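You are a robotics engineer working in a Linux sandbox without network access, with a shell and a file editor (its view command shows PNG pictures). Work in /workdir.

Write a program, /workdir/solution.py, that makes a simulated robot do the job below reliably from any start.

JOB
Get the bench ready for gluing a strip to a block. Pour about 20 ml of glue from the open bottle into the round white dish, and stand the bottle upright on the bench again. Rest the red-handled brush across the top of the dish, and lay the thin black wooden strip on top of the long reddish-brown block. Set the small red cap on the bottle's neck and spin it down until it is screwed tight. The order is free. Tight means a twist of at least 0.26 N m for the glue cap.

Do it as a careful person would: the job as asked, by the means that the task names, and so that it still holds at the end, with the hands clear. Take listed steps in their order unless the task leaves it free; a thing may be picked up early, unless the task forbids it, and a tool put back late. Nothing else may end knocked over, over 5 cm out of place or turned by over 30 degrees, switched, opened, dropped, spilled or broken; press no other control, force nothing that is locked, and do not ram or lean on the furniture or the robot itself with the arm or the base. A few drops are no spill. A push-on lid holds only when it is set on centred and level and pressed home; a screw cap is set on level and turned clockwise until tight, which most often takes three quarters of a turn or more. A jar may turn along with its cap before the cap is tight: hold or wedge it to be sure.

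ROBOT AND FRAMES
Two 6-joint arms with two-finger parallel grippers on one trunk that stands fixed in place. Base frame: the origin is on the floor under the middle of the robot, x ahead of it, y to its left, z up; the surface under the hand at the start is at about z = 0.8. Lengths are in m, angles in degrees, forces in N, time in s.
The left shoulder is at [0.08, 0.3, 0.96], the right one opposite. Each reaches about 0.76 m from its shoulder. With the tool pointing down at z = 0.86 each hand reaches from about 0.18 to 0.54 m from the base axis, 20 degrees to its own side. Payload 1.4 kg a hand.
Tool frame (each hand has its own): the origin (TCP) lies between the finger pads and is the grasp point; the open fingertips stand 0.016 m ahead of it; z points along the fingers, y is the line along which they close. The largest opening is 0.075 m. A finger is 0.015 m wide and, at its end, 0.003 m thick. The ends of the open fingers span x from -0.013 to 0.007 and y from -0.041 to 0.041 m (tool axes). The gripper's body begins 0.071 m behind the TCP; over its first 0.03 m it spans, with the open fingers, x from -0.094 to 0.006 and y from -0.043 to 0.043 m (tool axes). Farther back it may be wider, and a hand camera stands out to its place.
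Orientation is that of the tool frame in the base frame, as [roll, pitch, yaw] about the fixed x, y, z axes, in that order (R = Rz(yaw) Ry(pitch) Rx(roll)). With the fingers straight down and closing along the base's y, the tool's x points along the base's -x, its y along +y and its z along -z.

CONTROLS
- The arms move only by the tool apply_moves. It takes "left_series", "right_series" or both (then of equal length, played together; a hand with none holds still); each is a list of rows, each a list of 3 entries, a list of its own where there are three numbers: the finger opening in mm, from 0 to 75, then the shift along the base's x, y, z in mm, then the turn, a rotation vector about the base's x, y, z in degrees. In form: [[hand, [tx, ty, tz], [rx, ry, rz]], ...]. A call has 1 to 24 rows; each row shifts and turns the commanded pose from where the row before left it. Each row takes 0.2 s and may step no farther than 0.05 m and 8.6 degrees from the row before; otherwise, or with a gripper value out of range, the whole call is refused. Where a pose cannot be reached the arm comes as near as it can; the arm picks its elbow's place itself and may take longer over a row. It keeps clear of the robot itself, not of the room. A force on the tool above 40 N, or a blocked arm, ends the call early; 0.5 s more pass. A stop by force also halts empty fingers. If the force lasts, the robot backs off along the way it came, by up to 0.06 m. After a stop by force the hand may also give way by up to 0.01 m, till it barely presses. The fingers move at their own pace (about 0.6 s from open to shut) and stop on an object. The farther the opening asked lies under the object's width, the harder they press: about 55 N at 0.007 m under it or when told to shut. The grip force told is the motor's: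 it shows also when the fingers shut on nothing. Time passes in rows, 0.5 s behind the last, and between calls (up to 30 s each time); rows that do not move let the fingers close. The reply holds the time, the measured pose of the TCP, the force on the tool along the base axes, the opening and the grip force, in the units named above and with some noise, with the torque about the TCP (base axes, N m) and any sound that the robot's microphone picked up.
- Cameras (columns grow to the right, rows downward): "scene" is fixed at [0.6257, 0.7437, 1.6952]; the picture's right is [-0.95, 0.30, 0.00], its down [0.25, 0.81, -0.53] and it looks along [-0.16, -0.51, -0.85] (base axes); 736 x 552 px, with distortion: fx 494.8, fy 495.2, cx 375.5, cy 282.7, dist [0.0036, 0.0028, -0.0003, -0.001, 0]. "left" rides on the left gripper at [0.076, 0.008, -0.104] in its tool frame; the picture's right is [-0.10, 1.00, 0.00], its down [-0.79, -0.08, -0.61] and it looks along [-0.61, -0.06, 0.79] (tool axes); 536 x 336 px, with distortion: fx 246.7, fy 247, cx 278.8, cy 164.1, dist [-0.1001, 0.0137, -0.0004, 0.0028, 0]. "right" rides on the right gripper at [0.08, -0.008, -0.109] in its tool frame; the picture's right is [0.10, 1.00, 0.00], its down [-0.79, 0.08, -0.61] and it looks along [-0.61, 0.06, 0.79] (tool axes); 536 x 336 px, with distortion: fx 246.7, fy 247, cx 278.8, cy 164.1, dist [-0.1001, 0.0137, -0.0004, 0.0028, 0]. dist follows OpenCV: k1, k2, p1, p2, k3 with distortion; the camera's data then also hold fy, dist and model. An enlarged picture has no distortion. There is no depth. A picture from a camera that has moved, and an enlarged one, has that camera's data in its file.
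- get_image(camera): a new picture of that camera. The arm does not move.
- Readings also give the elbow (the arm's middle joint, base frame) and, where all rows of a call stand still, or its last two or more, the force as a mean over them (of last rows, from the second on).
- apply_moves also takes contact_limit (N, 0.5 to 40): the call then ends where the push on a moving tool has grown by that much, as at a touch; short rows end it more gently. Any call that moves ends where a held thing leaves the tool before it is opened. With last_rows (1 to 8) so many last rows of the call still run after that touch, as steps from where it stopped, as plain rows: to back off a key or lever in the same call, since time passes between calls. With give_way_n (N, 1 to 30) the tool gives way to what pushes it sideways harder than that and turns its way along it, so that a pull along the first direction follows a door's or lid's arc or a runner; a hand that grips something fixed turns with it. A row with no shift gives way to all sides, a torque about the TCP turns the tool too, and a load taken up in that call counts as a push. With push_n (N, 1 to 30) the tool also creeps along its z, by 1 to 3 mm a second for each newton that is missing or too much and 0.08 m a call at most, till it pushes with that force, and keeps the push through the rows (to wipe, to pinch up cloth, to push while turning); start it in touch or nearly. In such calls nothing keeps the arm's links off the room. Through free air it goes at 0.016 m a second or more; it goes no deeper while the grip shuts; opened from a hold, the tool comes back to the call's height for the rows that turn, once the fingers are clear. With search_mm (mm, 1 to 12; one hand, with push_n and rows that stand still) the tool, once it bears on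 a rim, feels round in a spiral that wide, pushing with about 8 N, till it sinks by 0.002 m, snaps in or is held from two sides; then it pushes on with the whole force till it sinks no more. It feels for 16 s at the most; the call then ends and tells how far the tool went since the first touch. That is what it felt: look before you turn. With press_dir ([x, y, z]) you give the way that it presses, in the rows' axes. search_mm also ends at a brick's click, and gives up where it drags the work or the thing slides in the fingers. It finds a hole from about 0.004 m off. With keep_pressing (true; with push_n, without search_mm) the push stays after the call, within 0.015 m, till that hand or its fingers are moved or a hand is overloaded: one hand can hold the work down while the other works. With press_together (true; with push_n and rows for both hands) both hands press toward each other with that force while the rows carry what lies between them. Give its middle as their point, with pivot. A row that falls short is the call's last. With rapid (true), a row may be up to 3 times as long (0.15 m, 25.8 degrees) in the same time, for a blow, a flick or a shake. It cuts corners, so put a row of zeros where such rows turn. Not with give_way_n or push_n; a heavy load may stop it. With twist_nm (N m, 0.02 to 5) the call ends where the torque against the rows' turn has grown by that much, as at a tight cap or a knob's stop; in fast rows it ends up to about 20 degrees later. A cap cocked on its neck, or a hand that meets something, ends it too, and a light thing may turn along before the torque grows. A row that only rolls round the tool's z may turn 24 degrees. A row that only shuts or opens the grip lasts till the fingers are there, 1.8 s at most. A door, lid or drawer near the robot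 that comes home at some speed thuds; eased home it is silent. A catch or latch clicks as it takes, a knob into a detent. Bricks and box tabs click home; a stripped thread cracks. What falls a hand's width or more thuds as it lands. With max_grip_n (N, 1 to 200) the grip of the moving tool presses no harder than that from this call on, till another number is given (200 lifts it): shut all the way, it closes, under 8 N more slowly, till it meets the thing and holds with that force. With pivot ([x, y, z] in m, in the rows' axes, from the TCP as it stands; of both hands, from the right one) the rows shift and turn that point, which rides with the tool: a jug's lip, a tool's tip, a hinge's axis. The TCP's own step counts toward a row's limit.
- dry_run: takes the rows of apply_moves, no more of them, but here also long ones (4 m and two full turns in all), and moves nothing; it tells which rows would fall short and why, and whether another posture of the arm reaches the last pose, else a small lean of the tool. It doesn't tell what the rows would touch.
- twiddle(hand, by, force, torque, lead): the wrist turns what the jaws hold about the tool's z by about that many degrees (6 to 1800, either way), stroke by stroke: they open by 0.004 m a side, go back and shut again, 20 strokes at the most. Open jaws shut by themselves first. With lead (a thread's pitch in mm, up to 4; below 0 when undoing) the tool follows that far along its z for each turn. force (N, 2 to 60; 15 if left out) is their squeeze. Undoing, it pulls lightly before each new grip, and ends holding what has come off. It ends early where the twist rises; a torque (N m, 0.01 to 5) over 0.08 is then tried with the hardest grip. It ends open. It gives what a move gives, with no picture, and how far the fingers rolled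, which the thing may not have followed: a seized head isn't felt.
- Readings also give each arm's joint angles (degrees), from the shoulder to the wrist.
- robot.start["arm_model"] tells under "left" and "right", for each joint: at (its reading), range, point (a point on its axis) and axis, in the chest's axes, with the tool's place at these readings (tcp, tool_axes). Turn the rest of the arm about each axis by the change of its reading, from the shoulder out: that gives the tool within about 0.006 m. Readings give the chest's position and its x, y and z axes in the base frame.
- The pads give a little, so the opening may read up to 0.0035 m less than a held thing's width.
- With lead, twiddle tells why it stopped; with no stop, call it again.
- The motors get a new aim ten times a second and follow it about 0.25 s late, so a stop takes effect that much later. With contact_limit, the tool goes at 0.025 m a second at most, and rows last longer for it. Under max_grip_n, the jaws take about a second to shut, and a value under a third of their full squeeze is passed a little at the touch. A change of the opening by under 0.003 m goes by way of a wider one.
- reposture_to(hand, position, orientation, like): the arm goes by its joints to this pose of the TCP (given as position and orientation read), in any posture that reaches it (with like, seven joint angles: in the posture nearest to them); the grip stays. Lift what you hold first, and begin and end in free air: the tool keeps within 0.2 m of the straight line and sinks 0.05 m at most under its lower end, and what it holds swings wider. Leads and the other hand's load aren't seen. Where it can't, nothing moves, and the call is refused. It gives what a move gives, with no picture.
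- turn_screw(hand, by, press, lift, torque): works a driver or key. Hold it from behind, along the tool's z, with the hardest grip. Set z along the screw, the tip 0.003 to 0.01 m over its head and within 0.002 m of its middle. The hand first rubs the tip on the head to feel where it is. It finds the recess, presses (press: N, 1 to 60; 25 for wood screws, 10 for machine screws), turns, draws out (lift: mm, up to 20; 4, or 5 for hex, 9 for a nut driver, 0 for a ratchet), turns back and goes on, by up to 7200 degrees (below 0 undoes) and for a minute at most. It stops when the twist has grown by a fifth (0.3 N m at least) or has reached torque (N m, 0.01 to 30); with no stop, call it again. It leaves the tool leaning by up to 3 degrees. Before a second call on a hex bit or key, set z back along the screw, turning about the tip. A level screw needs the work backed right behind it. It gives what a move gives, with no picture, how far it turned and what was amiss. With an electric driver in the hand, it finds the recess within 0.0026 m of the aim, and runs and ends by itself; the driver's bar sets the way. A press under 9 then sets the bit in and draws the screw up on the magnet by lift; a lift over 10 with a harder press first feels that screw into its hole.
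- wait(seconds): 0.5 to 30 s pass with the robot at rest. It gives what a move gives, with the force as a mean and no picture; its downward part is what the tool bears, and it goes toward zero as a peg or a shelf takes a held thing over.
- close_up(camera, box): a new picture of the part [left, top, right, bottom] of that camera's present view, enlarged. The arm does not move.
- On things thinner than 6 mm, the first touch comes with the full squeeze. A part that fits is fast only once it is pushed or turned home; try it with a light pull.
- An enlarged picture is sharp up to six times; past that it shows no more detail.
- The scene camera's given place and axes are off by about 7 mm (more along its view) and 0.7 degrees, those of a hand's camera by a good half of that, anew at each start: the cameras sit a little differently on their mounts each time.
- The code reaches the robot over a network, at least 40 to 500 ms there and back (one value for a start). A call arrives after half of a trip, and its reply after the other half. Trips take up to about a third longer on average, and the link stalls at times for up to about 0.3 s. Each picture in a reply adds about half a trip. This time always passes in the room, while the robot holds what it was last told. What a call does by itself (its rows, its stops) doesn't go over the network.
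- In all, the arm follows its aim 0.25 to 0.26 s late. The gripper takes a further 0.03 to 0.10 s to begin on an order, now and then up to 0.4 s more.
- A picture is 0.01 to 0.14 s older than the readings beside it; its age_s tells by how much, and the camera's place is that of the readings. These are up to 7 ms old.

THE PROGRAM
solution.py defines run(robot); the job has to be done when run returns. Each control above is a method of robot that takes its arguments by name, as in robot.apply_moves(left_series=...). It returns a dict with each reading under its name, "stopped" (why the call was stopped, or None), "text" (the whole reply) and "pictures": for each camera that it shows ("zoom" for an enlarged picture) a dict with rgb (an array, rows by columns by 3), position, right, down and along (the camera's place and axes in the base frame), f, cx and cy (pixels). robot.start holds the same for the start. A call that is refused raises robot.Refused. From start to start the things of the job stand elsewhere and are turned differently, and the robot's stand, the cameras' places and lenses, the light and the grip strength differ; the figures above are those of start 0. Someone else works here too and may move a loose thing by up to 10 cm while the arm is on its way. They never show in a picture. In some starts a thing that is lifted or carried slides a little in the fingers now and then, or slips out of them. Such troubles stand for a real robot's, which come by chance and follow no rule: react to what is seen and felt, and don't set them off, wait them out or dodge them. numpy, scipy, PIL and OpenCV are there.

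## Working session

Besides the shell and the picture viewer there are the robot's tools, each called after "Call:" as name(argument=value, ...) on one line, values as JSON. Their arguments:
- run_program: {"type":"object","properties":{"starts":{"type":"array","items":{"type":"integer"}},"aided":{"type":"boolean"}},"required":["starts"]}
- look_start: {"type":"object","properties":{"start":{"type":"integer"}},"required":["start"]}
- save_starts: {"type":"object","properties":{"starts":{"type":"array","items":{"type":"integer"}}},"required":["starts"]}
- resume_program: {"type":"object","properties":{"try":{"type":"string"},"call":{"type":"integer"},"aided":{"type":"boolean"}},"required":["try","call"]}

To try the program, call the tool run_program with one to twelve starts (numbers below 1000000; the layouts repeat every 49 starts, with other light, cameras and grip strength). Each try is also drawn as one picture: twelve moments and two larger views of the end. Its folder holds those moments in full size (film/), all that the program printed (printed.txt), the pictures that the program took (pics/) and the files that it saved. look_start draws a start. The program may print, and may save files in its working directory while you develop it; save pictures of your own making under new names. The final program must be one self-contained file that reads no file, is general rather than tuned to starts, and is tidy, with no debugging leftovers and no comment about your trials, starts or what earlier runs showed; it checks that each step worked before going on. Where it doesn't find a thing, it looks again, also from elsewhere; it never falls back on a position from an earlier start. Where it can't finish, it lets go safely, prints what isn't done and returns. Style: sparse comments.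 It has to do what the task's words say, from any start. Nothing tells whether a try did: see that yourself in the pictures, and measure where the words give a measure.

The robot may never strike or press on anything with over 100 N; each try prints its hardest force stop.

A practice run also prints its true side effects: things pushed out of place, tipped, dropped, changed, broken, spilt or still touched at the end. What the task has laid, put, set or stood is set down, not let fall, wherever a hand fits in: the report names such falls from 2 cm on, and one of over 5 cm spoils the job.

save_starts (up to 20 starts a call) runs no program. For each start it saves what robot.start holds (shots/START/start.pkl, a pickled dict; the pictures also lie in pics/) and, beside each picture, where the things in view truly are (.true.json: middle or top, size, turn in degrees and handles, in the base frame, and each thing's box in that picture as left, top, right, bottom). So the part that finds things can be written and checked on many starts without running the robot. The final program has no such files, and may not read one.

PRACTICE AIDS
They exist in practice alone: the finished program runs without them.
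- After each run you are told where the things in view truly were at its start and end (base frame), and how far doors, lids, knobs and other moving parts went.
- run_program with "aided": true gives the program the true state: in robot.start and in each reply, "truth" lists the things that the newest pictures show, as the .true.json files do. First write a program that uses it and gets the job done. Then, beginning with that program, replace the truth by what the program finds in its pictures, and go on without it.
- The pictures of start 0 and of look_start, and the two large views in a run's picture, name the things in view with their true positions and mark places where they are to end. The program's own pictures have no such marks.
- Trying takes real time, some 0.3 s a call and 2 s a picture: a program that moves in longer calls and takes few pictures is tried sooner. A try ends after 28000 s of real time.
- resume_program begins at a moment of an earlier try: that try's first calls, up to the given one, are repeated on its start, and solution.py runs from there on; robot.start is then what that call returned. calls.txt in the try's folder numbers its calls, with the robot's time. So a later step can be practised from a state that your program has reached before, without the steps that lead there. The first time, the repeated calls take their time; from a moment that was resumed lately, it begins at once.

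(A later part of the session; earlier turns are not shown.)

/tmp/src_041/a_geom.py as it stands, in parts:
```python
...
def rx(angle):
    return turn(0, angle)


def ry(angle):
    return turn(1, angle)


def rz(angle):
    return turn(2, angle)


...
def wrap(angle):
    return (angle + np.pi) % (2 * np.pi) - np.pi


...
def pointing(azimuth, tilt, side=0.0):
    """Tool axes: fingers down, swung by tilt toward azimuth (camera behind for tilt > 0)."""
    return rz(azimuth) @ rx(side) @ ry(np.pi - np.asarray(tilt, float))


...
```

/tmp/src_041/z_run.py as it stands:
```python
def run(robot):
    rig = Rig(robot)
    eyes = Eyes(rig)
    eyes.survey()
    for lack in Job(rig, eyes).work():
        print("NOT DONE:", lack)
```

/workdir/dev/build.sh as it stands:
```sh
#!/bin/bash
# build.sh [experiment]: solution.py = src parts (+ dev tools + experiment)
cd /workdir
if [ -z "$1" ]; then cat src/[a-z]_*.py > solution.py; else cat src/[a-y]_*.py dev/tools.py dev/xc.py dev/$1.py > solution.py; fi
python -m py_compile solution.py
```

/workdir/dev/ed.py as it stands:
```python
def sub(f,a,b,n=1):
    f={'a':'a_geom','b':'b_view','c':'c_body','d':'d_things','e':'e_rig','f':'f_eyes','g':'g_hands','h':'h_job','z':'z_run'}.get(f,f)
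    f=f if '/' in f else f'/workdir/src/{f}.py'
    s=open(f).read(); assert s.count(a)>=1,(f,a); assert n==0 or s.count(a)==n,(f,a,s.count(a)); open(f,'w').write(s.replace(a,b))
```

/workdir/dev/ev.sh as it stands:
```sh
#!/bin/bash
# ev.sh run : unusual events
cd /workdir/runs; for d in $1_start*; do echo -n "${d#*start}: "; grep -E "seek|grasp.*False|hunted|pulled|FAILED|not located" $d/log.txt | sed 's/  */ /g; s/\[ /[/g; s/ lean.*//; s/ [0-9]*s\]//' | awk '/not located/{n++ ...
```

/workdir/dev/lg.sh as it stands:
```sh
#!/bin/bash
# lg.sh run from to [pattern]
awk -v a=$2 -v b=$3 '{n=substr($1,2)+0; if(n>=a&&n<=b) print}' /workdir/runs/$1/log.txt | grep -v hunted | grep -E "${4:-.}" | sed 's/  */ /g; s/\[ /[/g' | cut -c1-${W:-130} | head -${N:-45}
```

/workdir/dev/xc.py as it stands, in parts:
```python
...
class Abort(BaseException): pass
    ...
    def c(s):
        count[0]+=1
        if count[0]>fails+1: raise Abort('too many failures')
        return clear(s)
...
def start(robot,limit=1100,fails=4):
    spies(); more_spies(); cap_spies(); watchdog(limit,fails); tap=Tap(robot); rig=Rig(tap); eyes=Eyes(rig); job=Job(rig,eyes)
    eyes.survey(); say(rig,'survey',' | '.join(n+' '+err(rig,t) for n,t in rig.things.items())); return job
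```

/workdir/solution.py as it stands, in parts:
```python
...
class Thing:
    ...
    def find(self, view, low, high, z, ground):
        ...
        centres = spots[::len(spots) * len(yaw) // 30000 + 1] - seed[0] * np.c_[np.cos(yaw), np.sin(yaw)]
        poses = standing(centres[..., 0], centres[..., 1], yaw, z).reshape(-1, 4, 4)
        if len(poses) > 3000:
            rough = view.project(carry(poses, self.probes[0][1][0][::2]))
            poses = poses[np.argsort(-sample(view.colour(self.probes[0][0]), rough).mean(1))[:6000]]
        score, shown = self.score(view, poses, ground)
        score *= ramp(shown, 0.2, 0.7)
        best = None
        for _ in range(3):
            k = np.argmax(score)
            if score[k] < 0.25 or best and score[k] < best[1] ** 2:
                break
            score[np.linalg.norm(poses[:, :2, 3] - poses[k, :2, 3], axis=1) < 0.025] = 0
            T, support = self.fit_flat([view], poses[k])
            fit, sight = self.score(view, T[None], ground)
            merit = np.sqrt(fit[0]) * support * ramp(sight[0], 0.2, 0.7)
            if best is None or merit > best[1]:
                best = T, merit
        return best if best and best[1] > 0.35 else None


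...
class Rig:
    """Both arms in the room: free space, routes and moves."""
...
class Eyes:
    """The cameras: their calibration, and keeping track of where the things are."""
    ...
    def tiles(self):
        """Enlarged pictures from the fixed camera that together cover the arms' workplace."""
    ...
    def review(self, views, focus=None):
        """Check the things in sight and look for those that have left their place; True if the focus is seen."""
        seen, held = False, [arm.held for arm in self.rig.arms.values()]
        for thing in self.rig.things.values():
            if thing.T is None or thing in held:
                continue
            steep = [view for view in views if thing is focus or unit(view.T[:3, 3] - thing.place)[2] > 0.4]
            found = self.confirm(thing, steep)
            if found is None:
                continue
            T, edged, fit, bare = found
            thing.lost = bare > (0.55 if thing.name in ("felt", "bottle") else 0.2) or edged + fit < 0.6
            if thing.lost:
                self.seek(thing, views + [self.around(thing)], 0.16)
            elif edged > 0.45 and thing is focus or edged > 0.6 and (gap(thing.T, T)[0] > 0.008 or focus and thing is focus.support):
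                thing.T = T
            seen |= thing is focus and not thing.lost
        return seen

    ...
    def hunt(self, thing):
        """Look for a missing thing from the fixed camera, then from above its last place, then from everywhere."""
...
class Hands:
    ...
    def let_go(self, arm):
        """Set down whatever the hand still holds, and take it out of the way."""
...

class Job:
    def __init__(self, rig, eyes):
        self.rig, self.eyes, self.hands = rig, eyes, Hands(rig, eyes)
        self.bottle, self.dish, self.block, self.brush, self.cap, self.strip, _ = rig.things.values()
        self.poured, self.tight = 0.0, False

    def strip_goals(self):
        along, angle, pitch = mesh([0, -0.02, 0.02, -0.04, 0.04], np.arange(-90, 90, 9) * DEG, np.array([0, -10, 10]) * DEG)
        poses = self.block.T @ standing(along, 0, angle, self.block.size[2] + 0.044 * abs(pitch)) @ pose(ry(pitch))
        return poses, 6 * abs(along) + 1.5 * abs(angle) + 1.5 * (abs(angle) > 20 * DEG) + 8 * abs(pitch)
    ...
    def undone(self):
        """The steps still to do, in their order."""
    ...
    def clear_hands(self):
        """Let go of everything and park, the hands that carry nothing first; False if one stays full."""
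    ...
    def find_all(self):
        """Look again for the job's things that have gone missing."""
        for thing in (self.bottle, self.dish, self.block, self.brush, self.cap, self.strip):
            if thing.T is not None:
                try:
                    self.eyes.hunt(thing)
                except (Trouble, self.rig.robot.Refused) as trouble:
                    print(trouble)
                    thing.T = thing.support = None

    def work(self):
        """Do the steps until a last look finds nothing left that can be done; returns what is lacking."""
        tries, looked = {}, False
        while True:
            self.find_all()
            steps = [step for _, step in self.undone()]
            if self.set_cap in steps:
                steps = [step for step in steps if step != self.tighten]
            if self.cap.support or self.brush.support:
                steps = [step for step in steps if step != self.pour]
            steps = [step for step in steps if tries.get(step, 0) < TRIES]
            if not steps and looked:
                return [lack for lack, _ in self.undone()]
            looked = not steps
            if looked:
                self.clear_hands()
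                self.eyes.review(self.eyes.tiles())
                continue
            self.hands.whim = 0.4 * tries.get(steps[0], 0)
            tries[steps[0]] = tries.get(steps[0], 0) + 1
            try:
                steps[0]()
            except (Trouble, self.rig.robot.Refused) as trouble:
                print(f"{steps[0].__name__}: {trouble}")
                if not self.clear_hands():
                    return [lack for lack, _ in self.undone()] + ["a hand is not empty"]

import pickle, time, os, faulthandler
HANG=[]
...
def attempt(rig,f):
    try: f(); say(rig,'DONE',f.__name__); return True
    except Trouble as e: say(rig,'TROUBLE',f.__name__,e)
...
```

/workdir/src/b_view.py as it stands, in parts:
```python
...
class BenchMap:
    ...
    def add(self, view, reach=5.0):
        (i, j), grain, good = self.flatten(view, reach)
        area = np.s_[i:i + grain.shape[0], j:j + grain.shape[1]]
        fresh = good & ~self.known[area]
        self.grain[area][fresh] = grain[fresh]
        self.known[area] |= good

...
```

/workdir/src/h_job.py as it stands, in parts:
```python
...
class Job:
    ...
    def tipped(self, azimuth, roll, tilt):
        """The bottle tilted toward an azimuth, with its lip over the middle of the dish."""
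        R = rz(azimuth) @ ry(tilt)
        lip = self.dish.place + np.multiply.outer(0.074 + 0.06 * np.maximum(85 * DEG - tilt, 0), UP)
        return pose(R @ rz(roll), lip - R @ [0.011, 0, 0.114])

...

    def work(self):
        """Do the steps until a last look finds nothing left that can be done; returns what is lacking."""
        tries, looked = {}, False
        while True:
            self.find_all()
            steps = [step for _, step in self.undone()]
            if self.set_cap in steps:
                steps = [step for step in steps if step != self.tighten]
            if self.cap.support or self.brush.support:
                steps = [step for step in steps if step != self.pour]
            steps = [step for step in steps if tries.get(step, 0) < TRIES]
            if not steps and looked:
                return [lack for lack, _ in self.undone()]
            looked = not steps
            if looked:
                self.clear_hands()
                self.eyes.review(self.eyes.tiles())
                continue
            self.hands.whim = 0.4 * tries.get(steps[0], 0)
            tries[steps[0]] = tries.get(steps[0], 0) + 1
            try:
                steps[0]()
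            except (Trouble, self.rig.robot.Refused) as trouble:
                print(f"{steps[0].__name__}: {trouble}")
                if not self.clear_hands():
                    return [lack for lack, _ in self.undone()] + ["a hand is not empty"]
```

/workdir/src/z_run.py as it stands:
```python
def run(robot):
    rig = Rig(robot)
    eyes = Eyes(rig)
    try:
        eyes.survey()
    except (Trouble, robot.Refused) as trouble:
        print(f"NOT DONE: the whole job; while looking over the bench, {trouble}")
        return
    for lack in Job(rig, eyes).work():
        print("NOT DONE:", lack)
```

View /workdir/runs/060_start179/film.png

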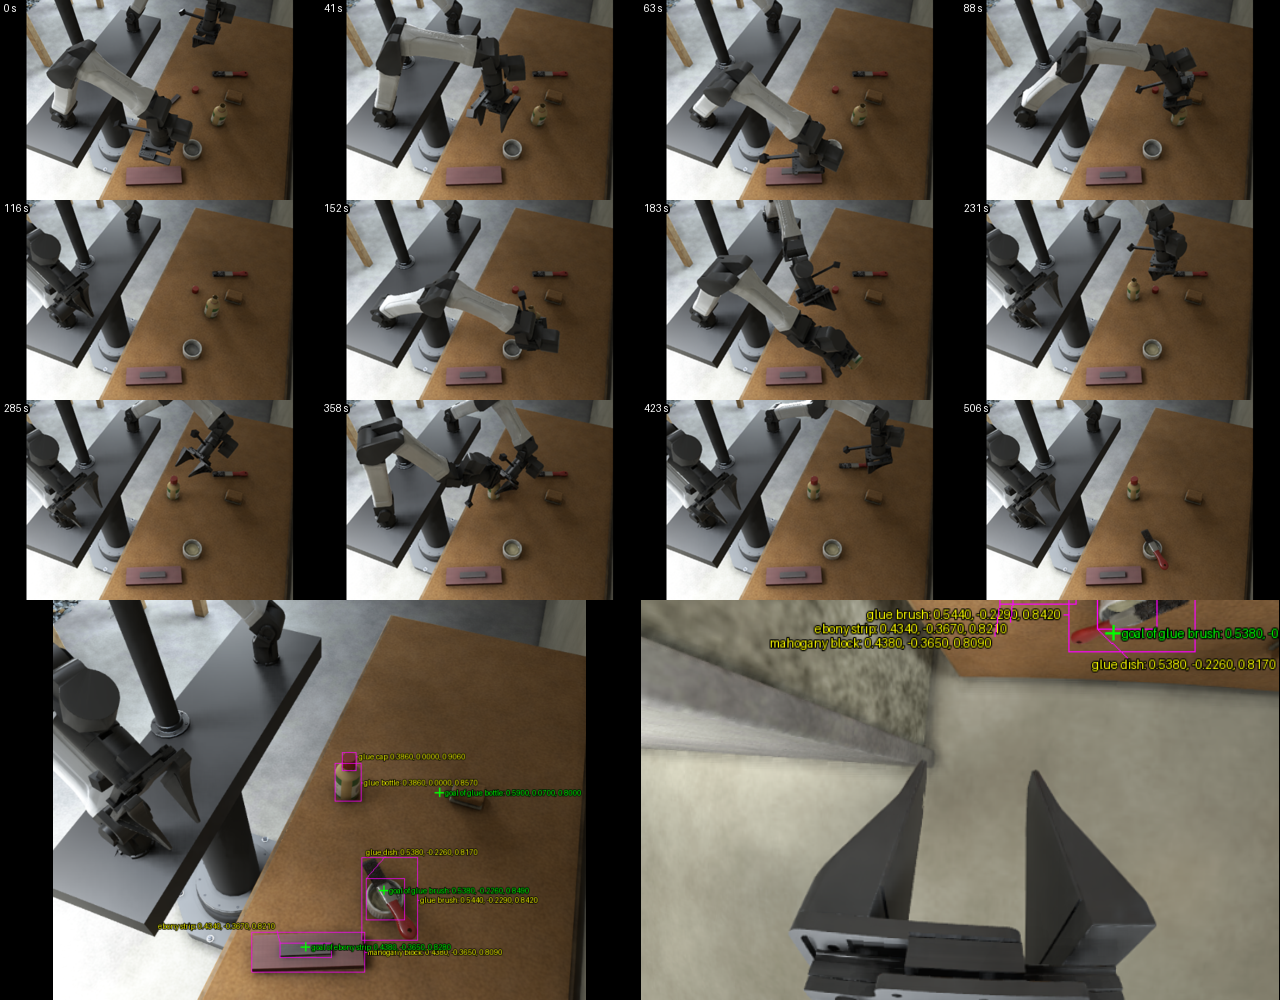

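```bash
cd /workdir; W=330 dev/ev.sh 060 | grep -E "^(180|179|201|203|196)"; cat src/a_geom.py src/c_body.py
```

```text
179: [61 FAILED pour a move was stopped: stopped in row 10 (right hand): the held thing left the tool; the commanded pose is now the measured one; [63 seek bottle True [2. 0.4 0. ]; [246 seek brush True [6.6 0.9 0. ] 1d; [247 grasp left brush tilt 15 x 9 False [6.6 0.9 0. ] 1d; unlocated 
180: [53 seek felt True [1.4 0. 0. ] 0d; [348 seek brush True [6.3 -2.8 0. ] -1d; [348 pulled brush [0.7 0.31 0.8 ] [6.3 -2.8 0. ] -1d; [354 grasp left brush tilt 50 x 15 False [-3.4 4.9 0. ] 0d; [388 seek brush False [2.4 -4.7 0. ] -0d; [389 grasp right brush tilt 42 x -2 False [2.4 -4.7 0. ] -0d; [394 hunted brush [2.4 -4.7 0. ] -0
196: [222 seek brush True [-0.3 1.6 0. ] -0d; [222 pulled brush [0.55 0.55 0.8 ] [-0.3 1.6 0. ] -0d; [238 FAILED rest_brush a move was stopped: stopped in row 9 (left hand): the held thing left the tool; the commanded pose is now the measured one; [240 seek brush True [0.9 2. 0. ] 0d; [258 FAILED rest_brush a move was stopped: stoppe
201: unlocated 
203: unlocated 
"""Pour glue into the dish, cap the bottle, lay the strip on the block and rest the brush on the dish.

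The arms' readings are off by degrees, so the bench's cork is mapped first and every
hand picture is located on that map. Things are found by fitting their shapes to the pictures.
"""
import copy

import cv2
import numpy as np
from scipy.optimize import least_squares
from scipy.spatial.distance import cdist
from scipy.spatial.transform import Rotation

DEG = np.pi / 180
BENCH = 0.8
UP = np.array([0.0, 0.0, 1.0])


class Trouble(Exception):
    """A step could not be done as planned."""


# ---------------------------------------------------------------- geometry

def turn(axis, angle):
    angle = np.asarray(angle, float)
    i, j = (axis + 1) % 3, (axis + 2) % 3
    R = np.zeros(angle.shape + (3, 3))
    R[..., axis, axis] = 1
    R[..., i, i] = R[..., j, j] = np.cos(angle)
    R[..., j, i] = np.sin(angle)
    R[..., i, j] = -R[..., j, i]
    return R


def rx(angle):
    return turn(0, angle)


def ry(angle):
    return turn(1, angle)


def rz(angle):
    return turn(2, angle)


def pose(R=np.eye(3), p=(0, 0, 0)):
    R, p = np.asarray(R, float), np.asarray(p, float)
    T = np.zeros(np.broadcast_shapes(R.shape[:-2], p.shape[:-1]) + (4, 4))
    T[..., :3, :3], T[..., :3, 3], T[..., 3, 3] = R, p, 1
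    return T


def inv(T):
    R = np.swapaxes(T[..., :3, :3], -1, -2)
    return pose(R, -(R @ T[..., :3, 3:])[..., 0])


def carry(T, points):
    return np.asarray(points) @ np.swapaxes(T[..., :3, :3], -1, -2) + T[..., None, :3, 3]


def shifted(T, by):
    return pose(p=by) @ T


def rotvec(R):
    return Rotation.from_matrix(R).as_rotvec()


def spin(vector):
    return Rotation.from_rotvec(vector).as_matrix()


def nudge(x):
    return pose(spin(x[..., 3:]), x[..., :3])


def gap(A, B):
    """Distance and angle between poses."""
    trace = np.einsum("...ij,...ij", A[..., :3, :3], B[..., :3, :3])
    return (np.linalg.norm(A[..., :3, 3] - B[..., :3, 3], axis=-1),
            np.arccos(np.clip((trace - 1) / 2, -1, 1)))


def blend(A, B, t):
    t = np.asarray(t, float)[:, None]
    R = spin(t * rotvec(B[:3, :3] @ A[:3, :3].T)) @ A[:3, :3]
    return pose(R, A[:3, 3] + t * (B[:3, 3] - A[:3, 3]))


def standing(x, y, yaw=0.0, z=BENCH):
    x, y, z = np.broadcast_arrays(x, y, z)
    return pose(rz(yaw), np.stack([x, y, z], -1))


def heading(T):
    return np.arctan2(T[..., 1, 0], T[..., 0, 0])


def lean(T):
    return np.arccos(np.clip(T[..., 2, 2], -1, 1))


def wrap(angle):
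    return (angle + np.pi) % (2 * np.pi) - np.pi


def unit(v):
    return v / np.maximum(np.linalg.norm(v, axis=-1, keepdims=True), 1e-12)


def mesh(*axes):
    return [a.ravel() for a in np.meshgrid(*axes, indexing="ij")]


def solve(misfit, spread, rounds=6):
    """Gauss-Newton for unknowns of a given spread about zero; large misfits count less in later rounds."""
    x = np.zeros(len(spread))
    for k in range(rounds):
        errors = misfit(x)
        weight = (1 + (k > 1) * (errors / 2) ** 2) ** -0.5
        slopes = np.array([misfit(x + step) - errors for step in np.diag(spread * 1e-3)]) * weight * 1e3
        x = x - spread * np.linalg.solve(slopes @ slopes.T + np.eye(len(x)), slopes @ (errors * weight) + x / spread)
    return x


def pointing(azimuth, tilt, side=0.0):
    """Tool axes: fingers down, swung by tilt toward azimuth (camera behind for tilt > 0)."""
    return rz(azimuth) @ rx(side) @ ry(np.pi - np.asarray(tilt, float))


# ---------------------------------------------------------------- kinematics

SIDE = {"left": 1, "right": -1}
UPPER_ARM, FOREARM, WRIST, ELBOW_BEND = 0.264, 0.2522, 0.074, 13.76 * DEG
TOOL = np.array([0.044, 0.0, 0.1665])
LOW = np.array([-110, -85, 24, -88, -88, -118]) * DEG
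HIGH = np.array([110, 115, 172, 88, 88, 118]) * DEG


def arm_base(hand):
    return np.array([0.06, 0.3 * SIDE[hand], 0.96])


def links(hand, q):
    """Shoulder, elbow, wrist pitch joint, wrist centre, wrist link axes and tool pose."""
    q = np.moveaxis(np.asarray(q, float), -1, 0)
    R = rz(q[0])
    shoulder = arm_base(hand) + 0.02 * R[..., 0]
    elbow = shoulder + UPPER_ARM * (R @ ry(q[1]))[..., 2]
    pitch = elbow + FOREARM * (R @ ry(q[1] + q[2] - ELBOW_BEND))[..., 2]
    W = R @ ry(q[1] + q[2] + q[3])
    centre = pitch + WRIST * W[..., 2]
    R = W @ rx(q[4]) @ rz(q[5])
    return shoulder, elbow, pitch, centre, W, pose(R, centre + R @ TOOL)


def fk(hand, q):
    return links(hand, q)[-1]


def ik(hand, T):
    """Joint angles; out of reach, the elbow comes out straight and so beyond its limit."""
    w = T[..., :3, 3] - T[..., :3, :3] @ TOOL - arm_base(hand)
    q0 = np.arctan2(w[..., 1], w[..., 0])
    M = rz(-q0) @ T[..., :3, :3]
    s = np.arctan2(M[..., 0, 2], M[..., 2, 2])
    s = np.where(s < -np.pi / 2, s + 2 * np.pi, s)
    r = np.hypot(w[..., 0], w[..., 1]) - 0.02 - WRIST * np.sin(s)
    z = w[..., 2] - WRIST * np.cos(s)
    c = np.clip((r * r + z * z - UPPER_ARM ** 2 - FOREARM ** 2) / (2 * UPPER_ARM * FOREARM), -1, 1)
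    e = np.arccos(c)
    q1 = np.arctan2(r, z) - np.arctan2(FOREARM * np.sin(e), UPPER_ARM + FOREARM * c)
    q2 = e + ELBOW_BEND
    return np.stack([q0, q1, q2, s - q1 - q2, -np.arcsin(np.clip(M[..., 1, 2], -1, 1)),
                     np.arctan2(M[..., 1, 0], M[..., 1, 1])], -1)


def slack(q):
    return np.minimum(q - LOW, HIGH - q).min(-1)


def read_pose(reply, hand):
    R = Rotation.from_euler("xyz", reply[hand + "_orientation"], degrees=True).as_matrix()
    return pose(R, reply[hand + "_position"])


def read_joints(reply, hand):
    q = ik(hand, read_pose(reply, hand))
    if q[2] > ELBOW_BEND + 6 * DEG and abs(q[4]) < 84 * DEG:
        return q
    a, s = np.array(reply[hand + "_joint angles"])[[0, 1, 3, 4, 5, 6]] * DEG, -SIDE[hand]
    return np.array([s * a[0], a[1], a[2], a[3], s * (a[4] - np.pi / 2), s * a[5]])


# ---------------------------------------------------------------- the robot's shape

# Slices of a finger: z, far edge in x, thickness. Its near edge is at x = 0.007.
FINGER = np.array([[16, -7, 3], [8, -15, 4.5], [0, -23, 6], [-8, -31, 8.5], [-19, -42, 13], [-32, -56, 19],
                   [-46, -94, 25], [-64, -94, 25]]) / 1000
TIP = np.array([0.0065, 0.0017, 0.0157])


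def box(x, y, z):
    return np.stack(mesh(x, y, z), -1) / 1000


def gripper_parts(opening):
    """Convex pieces of the hand in the tool frame."""
    parts = [box([-94, 4], [-46, 46], [-88, -64]), box([-76, -12], [-31, 31], [-200, -88]),
             box([-94, 7], [-opening * 500 - 25, opening * 500 + 25], [-72, -57])]
    for side in (1, -1):
        slices = [[[x, side * (opening / 2 + y), z] for x in (0.007, far) for y in (0, thick)] for z, far, thick in FINGER]
        parts += [np.array(a + b) for a, b in zip(slices, slices[1:])]
    return parts


def gripper_spheres(opening, lens):
    """Rows of centre and radius that cover the hand and its camera, the fingertips first."""
    spheres = []
    for z, far, thick in FINGER:
        count = int((0.007 - far) / (0.007 + 0.2 * (0.016 - z))) + 2
        spheres += [[x, side * (opening / 2 + y), z, 0] for side in (1, -1) for x in np.linspace(far, 0.007, count)
                    for y in ((0, thick) if z < 0.01 else (thick / 2,))]
    spheres += [[x, y, -0.076, 0.012] for x in (-0.08, -0.055, -0.03, -0.006) for y in (-0.036, -0.012, 0.012, 0.036)]
    spheres += [[-0.044, 0, z, 0.031] for z in (-0.105, -0.13, -0.155, -0.178)] + [[-0.082, 0, -0.1, 0.018]]
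    spheres += [[x, 0, -0.12, 0.011] for x in (0.0, 0.02, 0.04, 0.06)]
    return np.array(spheres + [[*(lens + [0.007, 0, -0.009]), 0.019]])


def link_spheres(hand, q):
    """Centres (per posture) and radii that cover the arm from the wrist to the shoulder."""
    shoulder, elbow, pitch, centre, W, _ = links(hand, q)
    motor = -W[..., 0]
    spheres = [(centre + 0.05 * motor, 0.035), (centre + 0.066 * motor, 0.035), ((centre + pitch) / 2, 0.036), (pitch, 0.042)]
    spheres += [(elbow + t * (pitch - elbow), 0.046) for t in (0, 0.2, 0.4, 0.6, 0.8)]
    spheres += [(shoulder + t * (elbow - shoulder), 0.045) for t in (0.66, 0.33)]
    return np.stack([centre for centre, _ in spheres], -2), [radius for _, radius in spheres]


def find_fingertips(views, expected):
    """Pixels of the two open fingertips: what stays dark while the cork passes behind."""
    warm = []
    for view in views:
        level = view.rgb[..., 0].astype(np.float32) - view.rgb[..., 2]
        cork = view.colour("cork")
        around = cv2.GaussianBlur(level * cork, (0, 0), 12) / (cv2.GaussianBlur(cork, (0, 0), 12) + 0.01)
        near = cv2.GaussianBlur(cork, (0, 0), 12) > 0.15
        warm.append(np.where(near, np.clip(level / np.maximum(around, 15), 0, 1), np.nan).astype(np.float32))
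    warm = np.sort(np.nan_to_num(warm), 0)[-2 if len(views) > 2 else -1:].mean(0)
    tips = []
    for u, v in np.round(expected).astype(int):
        patch = cv2.resize(warm[v - 30:v + 45, u - 35:u + 35], None, fx=4, fy=4, interpolation=cv2.INTER_CUBIC)
        count, labels, stats, _ = cv2.connectedComponentsWithStats((patch < 0.5).astype(np.uint8))
        if count < 2:
            return None
        rows, columns = np.nonzero(labels == 1 + np.argmax(stats[1:, 4]))
        top = rows <= rows.min() + 5
        if rows.min() == 0 or np.ptp(columns[top]) > 40:
            return None
        tips.append([u - 35 + (columns[top].mean() - 1.5) / 4, v - 30 + (rows.min() - 2) / 4])
    return np.array(tips)
```

```bash
cd /workdir/dev; W=150 N=24 ./lg.sh 060_start180 345 430 "confirm brush|seek|grasp|hunt|FAIL" ; cat cv.py; ls ../runs/060_start180 | grep "^c[0-9]" | tr '\n' ' '; grep -n "confirm" -A6 tools.py | head -20
```

```text
[348 529s] seek brush True [6.3 -2.8 0. ] -1d lean 0/0
[353 538s] confirm brush 0.61 0.27 bare 0.07 [-3.4 4.9 0. ] 0d lean 0/0 was [6. -2.6 0. ] -0d lean 0/0
[354 539s] grasp left brush tilt 50 x 15 False [-3.4 4.9 0. ] 0d lean 0/0 w 0.05 drift [0.5 0.8 0.9]
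[357 543s] confirm brush 0.99 1.01 bare 0.01 [5.4 -2.3 0. ] -0d lean 0/0 was [-3.4 4.9 0. ] 0d lean 0/0
[359 545s] confirm brush 0.71 0.56 bare 0.01 [-0.3 2.3 0. ] -0d lean 0/0 was [5.4 -2.3 0. ] -0d lean 0/0
[361 548s] confirm brush 0.53 0.28 bare 0.03 [-1.4 2.6 0. ] -0d lean 0/0 was [-0.3 2.3 0. ] -0d lean 0/0
[365 553s] confirm brush 0.40 0.27 bare 0.06 [-3.1 3.5 0. ] -1d lean 0/0 was [-1.9 2.9 0. ] -1d lean 0/0
[365 553s] grasp left brush tilt 42 x 14 True [-1.9 2.9 0. ] -1d lean 0/0 w 0.0252 drift [1.6 -0.2 1.3]
[383 585s] confirm brush 0.86 0.76 bare 0.00 [2.3 -4.3 0. ] 1d lean 0/0 was [1.8 3.4 0. ] -0d lean 0/0
[385 588s] confirm brush 0.52 0.16 bare 0.01 [2.4 -4.7 0. ] -0d lean 0/0 was [2.3 -4.3 0. ] 1d lean 0/0
[387 589s] confirm brush 0.34 0.19 bare 0.00 [2.6 -5.3 0. ] -0d lean 0/0 was [2.4 -4.7 0. ] -0d lean 0/0
[388 589s] seek brush False [2.4 -4.7 0. ] -0d lean 0/0
[389 592s] grasp right brush tilt 42 x -2 False [2.4 -4.7 0. ] -0d lean 0/0 w 0.0501 drift [5. -0.3 0. ]
[399 606s] confirm brush 0.43 0.19 bare 0.00 [2.5 -5.1 0. ] -0d lean 0/0 was [2.3 -4.2 0. ] 1d lean 0/0
[401 608s] confirm brush 0.41 0.17 bare 0.01 [2.6 -5.1 0. ] -0d lean 0/0 was [2.3 -4.2 0. ] 1d lean 0/0
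[402 608s] seek brush False [2.3 -4.2 0. ] 1d lean 0/0
[403 610s] grasp right brush tilt 42 x -2 False [2.3 -4.2 0. ] 1d lean 0/0 w 0.0501 drift [4.1 -0.7 -1.3]
[413 624s] confirm brush 0.47 0.17 bare 0.01 [2.5 -4.9 0. ] -0d lean 0/0 was [2.2 -4.2 0. ] 1d lean 0/0
[415 626s] confirm brush 0.38 0.18 bare 0.01 [2.5 -5.2 0. ] -0d lean 0/0 was [2.5 -4.9 0. ] -0d lean 0/0
[416 626s] seek brush False [2.5 -4.9 0. ] -0d lean 0/0
[417 628s] grasp right brush tilt 42 x -2 False [2.5 -4.9 0. ] -0d lean 0/0 w 0.0501 drift [4.9 -0.3 0. ]
[427 642s] confirm brush 0.41 0.17 bare 0.00 [2.5 -5.1 0. ] -0d lean 0/0 was [2.3 -3.9 0. ] 1d lean 0/0
[428 642s] seek brush True [1.5 -5.3 0. ] 0d lean 0/0
[430 644s] confirm brush 0.39 0.18 bare 0.01 [2.5 -5.2 0. ] -0d lean 0/0 was [1.5 -5.3 0. ] 0d lean 0/0
from off import *
# cv.py cols run:name ... : saved confirm/hold pictures with outlines
ths=make_things(); ims=[]
for a in sys.argv[2:]:
    run,n=a.split(':'); d=load(run,n); v=loadview(run,n,'v'); th=ths[n.split('_')[1]]; s=2 if int(sys.argv[1])<3 else 1
    im=big(v,s); h=cv2.resize(v.hidden.astype(np.uint8),im.shape[1::-1],interpolation=0)
    im[(h>0)&~grow(h,-1)]=(255,0,255)
    outline(im,v,th,d['T'],(0,255,255),s)
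    if 'fit' in d: outline(im,v,th,d['fit'],(255,255,0),s)
    cv2.putText(im,a,(4,14),0,.5,(255,255,0),1); ims.append(cv2.resize(im,(804,504)) if s==2 else cv2.resize(im,(536,336)))
show(ims,int(sys.argv[1]))
c365_brush.pkl c385_brush.pkl c387_brush.pkl c399_brush.pkl c401_brush.pkl c413_brush.pkl c415_brush.pkl c427_brush.pkl c430_brush.pkl c442_brush.pkl c444_brush.pkl c449_brush.pkl c52_felt.pkl 66:            say(s.rig,'  confirm',th.name,f'{r[1]:.2f} {r[2]:.2f} bare {r[3]:.2f}',err(s.rig,th,r[0]),'was',err(s.rig,th))
67-            if r[1]+r[2]<.7 or r[3]>(.5 if th.name in('bottle','felt') else .15): keep(f'c{s.rig.robot.count}_{th.name}',v=s.screened(views[0],th),T=th.T,fit=r[0],truth=s.rig.robot.truth.get(th.name))
68:    spy(Eyes,'confirm',conf)
69-    spy(Eyes,'look',lambda s,r,arm: s.calibrated and not r.located and say(s.rig,'  not located'))
70-    spy(Eyes,'seek',lambda s,r,th,*a,**k: s.rig.robot.t>34 and say(s.rig,'  seek',th.name,r,err(s.rig,th)))
71-    def hold(s,r,arm,view,guess):
72-        d=inv(guess)@r[0]; say(s.rig,'  hold',arm.held.name,f'{r[1]:.2f}','change',(d[:3,3]*1000).round(1),(rotvec(d[:3,:3])/DEG).round(),'belief',err(s.rig,arm.held,arm.T@arm.hold),'w',arm.width); keep(f'h{s.rig.robot.count}_{arm.held.name}',v=view,T=arm.T@guess,fit=arm.T@r[0],tool=arm.T)
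73-    spy(Eyes,'in_hand',hold)
74-    spy(Hands,'rake',lambda s,r,th: say(s.rig,'pulled',th.name,th.place,err(s.rig,th)))
```

```bash
cd /workdir/dev; python cv.py 2 060_start180:c365_brush 060_start180:c387_brush
```

```text
(no output)
```

View /tmp/v.png

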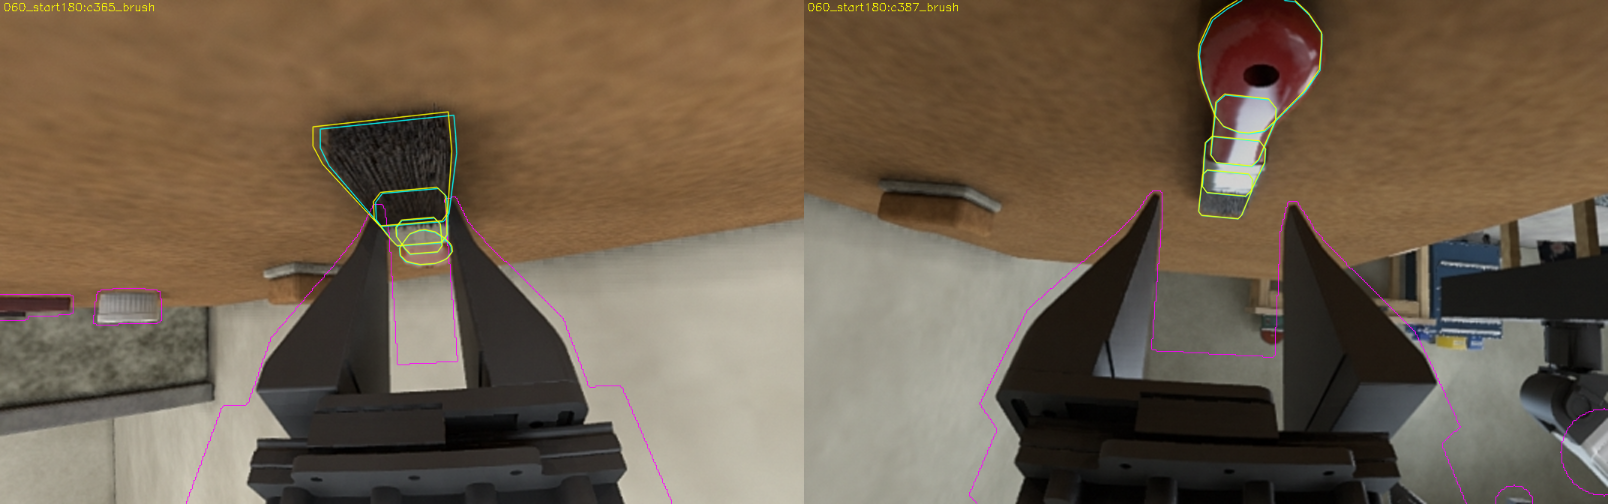

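```bash
cd /workdir/dev; python - <<'E'
from ed import sub
sub('f',"""            thing.lost = bare > (0.55 if thing.name in ("felt", "bottle") else 0.2) or edged + fit < 0.6
""","""            covered = bare < 0.05 and not thing.support
            thing.lost = bare > (0.55 if thing.name in ("felt", "bottle") else 0.2) or edged + fit < (0.35 if covered else 0.6)
""")
sub('h','''class Job:
''','''def attempt(action, *arguments):
    """Run an action; if it fails, say why and return False."""
    try:
        action(*arguments)
    except Exception as trouble:
        print(f"{action.__name__} failed: {trouble}")
        return False
    return True


class Job:
''')
sub('h','''            for _ in range(3):
                try:
                    self.hands.let_go(arm)
                    break
                except (Trouble, self.rig.robot.Refused) as trouble:
                    print(f"while clearing the {arm.hand} hand: {trouble}")
''','''            for _ in range(3):
                if attempt(self.hands.let_go, arm):
                    break
''')
sub('h','''            if thing.T is not None:
                try:
                    self.eyes.hunt(thing)
                except (Trouble, self.rig.robot.Refused) as trouble:
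                    print(trouble)
                    thing.T = thing.support = None
''','''            if thing.T is not None and not attempt(self.eyes.hunt, thing):
                thing.T = thing.support = None
''')
sub('h','''                self.eyes.review(self.eyes.tiles())
                continue
''','''                attempt(self.eyes.review, self.eyes.tiles())
                continue
''')
sub('h','''            try:
                steps[0]()
            except (Trouble, self.rig.robot.Refused) as trouble:
                print(f"{steps[0].__name__}: {trouble}")
                if not self.clear_hands():
                    return [lack for lack, _ in self.undone()] + ["a hand is not empty"]
''','''            if not attempt(steps[0]) and not self.clear_hands():
                return [lack for lack, _ in self.undone()] + ["a hand is not empty"]
''')
open('/workdir/src/z_run.py','w').write('''

def run(robot):
    rig = Rig(robot)
    eyes = Eyes(rig)
    lacks = Job(rig, eyes).work() if attempt(eyes.survey) else ["the whole job, as the bench could not be surveyed"]
    for lack in lacks:
        print("NOT DONE:", lack)
''')
E
./build.sh; cd ..; python -m pyflakes solution.py 2>&1 | head; python - <<'E'
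import ast,re
s=open('/workdir/solution.py').read(); t=ast.parse(s)
names=[n.name for n in ast.walk(t) if isinstance(n,(ast.FunctionDef,ast.ClassDef))]+[x.id for n in t.body if isinstance(n,ast.Assign) for tg in n.targets for x in ast.walk(tg) if isinstance(x,ast.Name)]
print([n for n in names if len(re.findall(r'\b'+n+r'\b',s))<2])
for n in ast.walk(t):
    if isinstance(n,ast.FunctionDef):
        used={x.id for x in ast.walk(n) if isinstance(x,ast.Name) and isinstance(x.ctx,ast.Load)}
        st={x.id for x in ast.walk(n) if isinstance(x,ast.Name) and isinstance(x.ctx,ast.Store)}|{a.arg for a in n.args.args}
        u=st-used-{'_','self'}
        if u: print(n.name,u)
L=s.split('\n'); print(len(L),sum(len(l)>120 for l in L),max(map(len,L)))
print(re.findall(r'\n.*\n\n?# ---.*',s))
E
grep -n "side=\|pointing(" solution.py | cut -c1-110
```

```text
python3.13: No module named pyflakes
['wrap']
2045 51 143
['\n\n\n# ---------------------------------------------------------------- geometry', '\n\n\n# ---------------------------------------------------------------- kinematics', '\n\n\n# ---------------------------------------------------------------- pictures', "\n\n\n# ---------------------------------------------------------------- the robot's shape", '\n\n\n# ---------------------------------------------------------------- the things', '\n\n\n# ---------------------------------------------------------------- moving', '\n\n\n# ---------------------------------------------------------------- seeing', '\n        return best\n# ---------------------------------------------------------------- handling', '\n        self.rig.park(arm)\n# ---------------------------------------------------------------- the job']
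129:def pointing(azimuth, tilt, side=0.0):
1298:        R = pointing(azimuth, np.pi / 2 - down)
1385:    R = pointing(0, tilt)
1524:        R = pointing(azimuth, tilt) @ rz(roll)
1710:WRENCH = pose(pointing(0, 65 * DEG), [0, 0, 0.014])
```

```bash
cd /workdir/dev; cp -r ../src /workdir/dev/src_bak1; python - <<'E'
from ed import sub
sub('a','''def wrap(angle):
    return (angle + np.pi) % (2 * np.pi) - np.pi


''','')
sub('a','def pointing(azimuth, tilt, side=0.0):','def pointing(azimuth, tilt):')
sub('a','rz(azimuth) @ rx(side) @ ry(','rz(azimuth) @ ry(')
sub('h','''                self.clear_hands()
                attempt(self.eyes.review, self.eyes.tiles())
''','''                attempt(self.look_over)
''')
sub('h','''    def work(self):''','''    def look_over(self):
        self.clear_hands()
        self.eyes.review(self.eyes.tiles())

    def work(self):''')
import glob
fs=sorted(glob.glob('/workdir/src/*.py'))
for f in fs:
    s=open(f).read().strip('\n')+('\n' if f.endswith('z_run.py') else '\n\n\n'); open(f,'w').write(s)
open('tools.py','a').write('\ndef wrap(angle): return (angle + np.pi) % (2 * np.pi) - np.pi\n')
E
cat > wrapl.py <<'E'
import glob,tokenize,io,ast
LIM=120
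for f in sorted(glob.glob('/workdir/src/*.py')):
    src=open(f).read(); before=ast.dump(ast.parse(src)); skip=set()
    while True:
        L=src.split('\n'); k=next((i for i,l in enumerate(L) if len(l)>LIM and l not in skip),None)
        if k is None: break
        stack=[];c=[]
        for t in tokenize.generate_tokens(io.StringIO(src).readline):
            if t.type==tokenize.OP and t.string in '([{': stack.append(t.end[1])
            elif t.type==tokenize.OP and t.string in ')]}': stack.pop()
            elif t.start[0]==k+1 and stack:
                if t.string==',': at=t.end[1]; pen=0
                elif t.string in('for','if','else','or','and'): at=t.start[1]-1; pen=-.3 if t.string=='for' else .2
                else: continue
                rest=L[k][at:].strip()
                if rest and at<=LIM and at>stack[-1]+4 and stack[-1]+len(rest)<=LIM and stack[-1]<80: c.append((len(stack)+pen,-at,stack[-1]))
        if not c: skip.add(L[k]); print(f[13:14],k+1,L[k]); continue
        _,at,ind=min(c); at=-at
        L[k:k+1]=[L[k][:at].rstrip(),' '*ind+L[k][at:].strip()]; src='\n'.join(L)
    assert ast.dump(ast.parse(src))==before
    open(f,'w').write(src)
E
python wrapl.py
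```

```text
d 182                     errors.append(((view.project(points) - rows[:, 5:]) * rows[:, 3:5]).sum(1) * view.depth(points) / depth)
f 62         """Correct the hand's pose by a thing just ahead of it whose place is known; False if it is not seen that near."""
f 112             return own[:6], own[12:] + (fk(hand, homes[k]) - fk(hand, homes[k] + own[:6]))[:3, 3], mounts[k] @ nudge(own[6:12])
h 99         """Bring the tilted bottle over the dish and the other hand's camera to bear on it; returns the arm and the way."""
h 187         return spots, costs + self.setting_costs(spots).min((1, 2)) + np.linalg.norm(spots[:, :3, 3] - self.bottle.place, axis=1)
```

```bash
cd /workdir; diff -r dev/src_bak1 src | grep "^>" | cut -c3- | grep -v "^$" | awk '{ if (match($0,/^ +/) && RLENGTH>48) print prev "\n" $0; prev=$0 }' | sed 's/^        //' | head -90
```

```text
    spots = (spots[::len(spots) // 1500 + 1, None] + box([-35, -18, 0, 18, 35], [-35, -18, 0, 18, 35],
                                                         [0])[:, :2]).reshape(-1, 2)
        arm.hand + "_series": series + arm.still(count - len(series))
                                          for arm, series in rows.items()})["stopped"]
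    elif edged > 0.45 and thing is focus or edged > 0.6 and (gap(thing.T, T)[0] > 0.008 or focus
                                                             and thing is focus.support):
    costs = self.risk(arm, starts, None, opening=0.002) + self.risk(arm, ends, thing,
                                                                    opening=0.002) + 0.2 * abs(roll)
cost = ramp(slack(q).min(1), 16 * DEG, 2 * DEG) ** 2 + ramp(room, 0.02,
                                                            0.004) ** 2 + ramp(floor, 0.025, 0.007) ** 2
```

```bash
cd /workdir; diff -r dev/src_bak1 src | grep "^>" | cut -c3- | grep -v "^$" | sed 's/^ *//' | awk '{print substr($0,length($0)>46?length($0)-45:1)}' | paste -sd'\n' | awk 'NR>1' | head -0; python - <<'E'
import difflib,glob,os
for f in sorted(glob.glob('/workdir/src/*.py')):
    a=open(f.replace('/src/','/dev/src_bak1/')).read().split('\n'); b=open(f).read().split('\n')
    for i,l in enumerate(b[:-1]):
        if l not in a and any(x.startswith(l) and len(x)>120 for x in a) and l.strip(): print(os.path.basename(f)[0],i+1,l[-34:],'⏎',b[i+1].strip()[:34])
E
```

```text
c 18  (0.007, far) for y in (0, thick)] ⏎ for z, far, thick in FINGER]
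c 41 5), ((centre + pitch) / 2, 0.036), ⏎ (pitch, 0.042)]
d 139 (outlines[j][other], p, True) < -2 ⏎ for p in (uv + 2.5 * normal).tolis
d 150 (np.c_[points[keep], normal[keep], ⏎ uv[keep] + found[:, None] * normal
d 161 (np.c_[points[keep], normal[keep], ⏎ uv[keep] + found[:, None] * normal
d 174 w.scale(place(x)[:3, 3]) * 0.0005) ⏎ for view, rows, _ in data]
d 184 ale=prior, f_scale=0.8, xtol=1e-3, ⏎ ftol=1e-4,
d 197 stype(int) * (1 if colour else -9) ⏎ for colour, part in self.parts]
d 200  = np.maximum(view.colour("cork"), ⏎ 0.35 * view.colour("maroon") * (se
d 217 0, 18, 35], [-35, -18, 0, 18, 35], ⏎ [0])[:, :2]).reshape(-1, 2)
d 247 26.8, 70), (24.7, 75), (14, 88))), ⏎ ("label", lathe((11.6, 88), (11.6,
d 249 ut((23, 77), (18, 83), rise=0.8)), ⏎ ("label", facing_out((26.5, 15), (
d 253 count=14), np.tile(UP, (28, 1)))), ⏎ ("grey", facing_out((33, 8), (33.5
d 259 ulb, (1.5, 0), (5, 3), (6.5, 8))), ⏎ ("red", slab([(-40, 9.5), (-8, 9.5
d 263  -38, -28, -16], [-5, 0, 5], 12)), ⏎ ("grey", facing_up([0, 10, 20], [-
d 267 acing_out((14.5, 4), (14.5, 14))), ⏎ ("gloss", (lathe((11, 24), (5, 24)
d 272   Thing("felt", (70, 50, 30), 180, ⏎ [("grey", box([-34, 34], [-24, 24]
e 144 s + arm.still(count - len(series)) ⏎ for arm, series in rows.items()})[
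e 215        if (room < np.minimum(need, ⏎ np.minimum(room[0] + 0.15 * run, r
f 24 (tool, part)) for part in parts]), ⏎ 1.5 * view.f[0] / 250)
f 64 ted(thing.T, x), [within / 4] * 3, ⏎ (0.6 * within, 0.004, 0.002, 0.001
f 145 t[-1], mirrored(arm.hand, PARK))]) ⏎ for arm, lift in lifts.items()})
f 238         hits = [hit for view, ⏎ ground in zip(views, grounds) if (
f 280 f thing.name in ("felt", "bottle") ⏎ else 0.2) or edged + fit < (0.35 i
f 284 ap(thing.T, T)[0] > 0.008 or focus ⏎ and thing is focus.support):
f 292  * DEG, np.array(steepness) * DEG, ⏎ np.arange(-120, 121, 20) * DEG, di
f 295 roll + np.pi / 2) @ rx(-10 * DEG), ⏎ point - distance[:, None] * R[:, :
f 301    cost = ramp(slack(q), 25 * DEG, ⏎ 0) ** 2 + ramp(floor, 0.12, 0.02) 
f 340 p.sin(angle), height + 0 * angle], ⏎ -1) / 1000)
f 359 start @ pose(p=x[6] * UP), spread, ⏎ reaches)
g 79 nd other not in (thing, support)], ⏎ 0)
g 85  0.27), min(high[0], 0.62), step), ⏎ np.arange(max(low[1], -0.32), 0.37
g 149 , 0, 0.18, 0.32]) * thing.size[0], ⏎ [-0.08, -0.05, -0.03, 0.03, 0.05, 
g 157 .array([0, 25, 40, 48, 55]) * DEG, ⏎ np.arange(-80, 81, 40) * DEG)
g 168 002) + self.risk(arm, ends, thing, ⏎ opening=0.002) + 0.2 * abs(roll)
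g 170 r, 30 * distance) + 3 * abs(push), ⏎ np.inf)[:, None]
g 273  goal @ inv(arm.hold), UP, 0.025), ⏎ 0.45 if thing.name == "bottle" els
h 28 .04], np.arange(-90, 90, 9) * DEG, ⏎ np.array([0, -10, 10]) * DEG)
h 37 lf.brush, poses, self.dish), 0.03, ⏎ 0.008) + 40 * abs(along) + 8 * abs
h 62 , 2 * DEG) ** 2 + ramp(room, 0.02, ⏎ 0.004) ** 2 + ramp(floor, 0.025, 0
h 72 ox([0], [0], [20, 45, 70, 100]))], ⏎ 1).reshape(-1, 3)
h 88 alg.norm(lenses - self.dish.place, ⏎ axis=1) + 2 * abs(unit(lenses - se
h 134 f.poured = eyes.glue_in(self.dish, ⏎ eyes.zoom(watcher, view, carry(sel
h 147 red - gain) / 9, 0.3 * (gain < 1), ⏎ 2.2 if self.poured < 0.2 else 1.2)
h 185 ds.room(self.bottle, spots), 0.06, ⏎ 0.02) + 0.5 * ramp(self.dish.dista
h 304 across the dish", self.rest_brush, ⏎ self.rests_on(self.brush, self.dis
```

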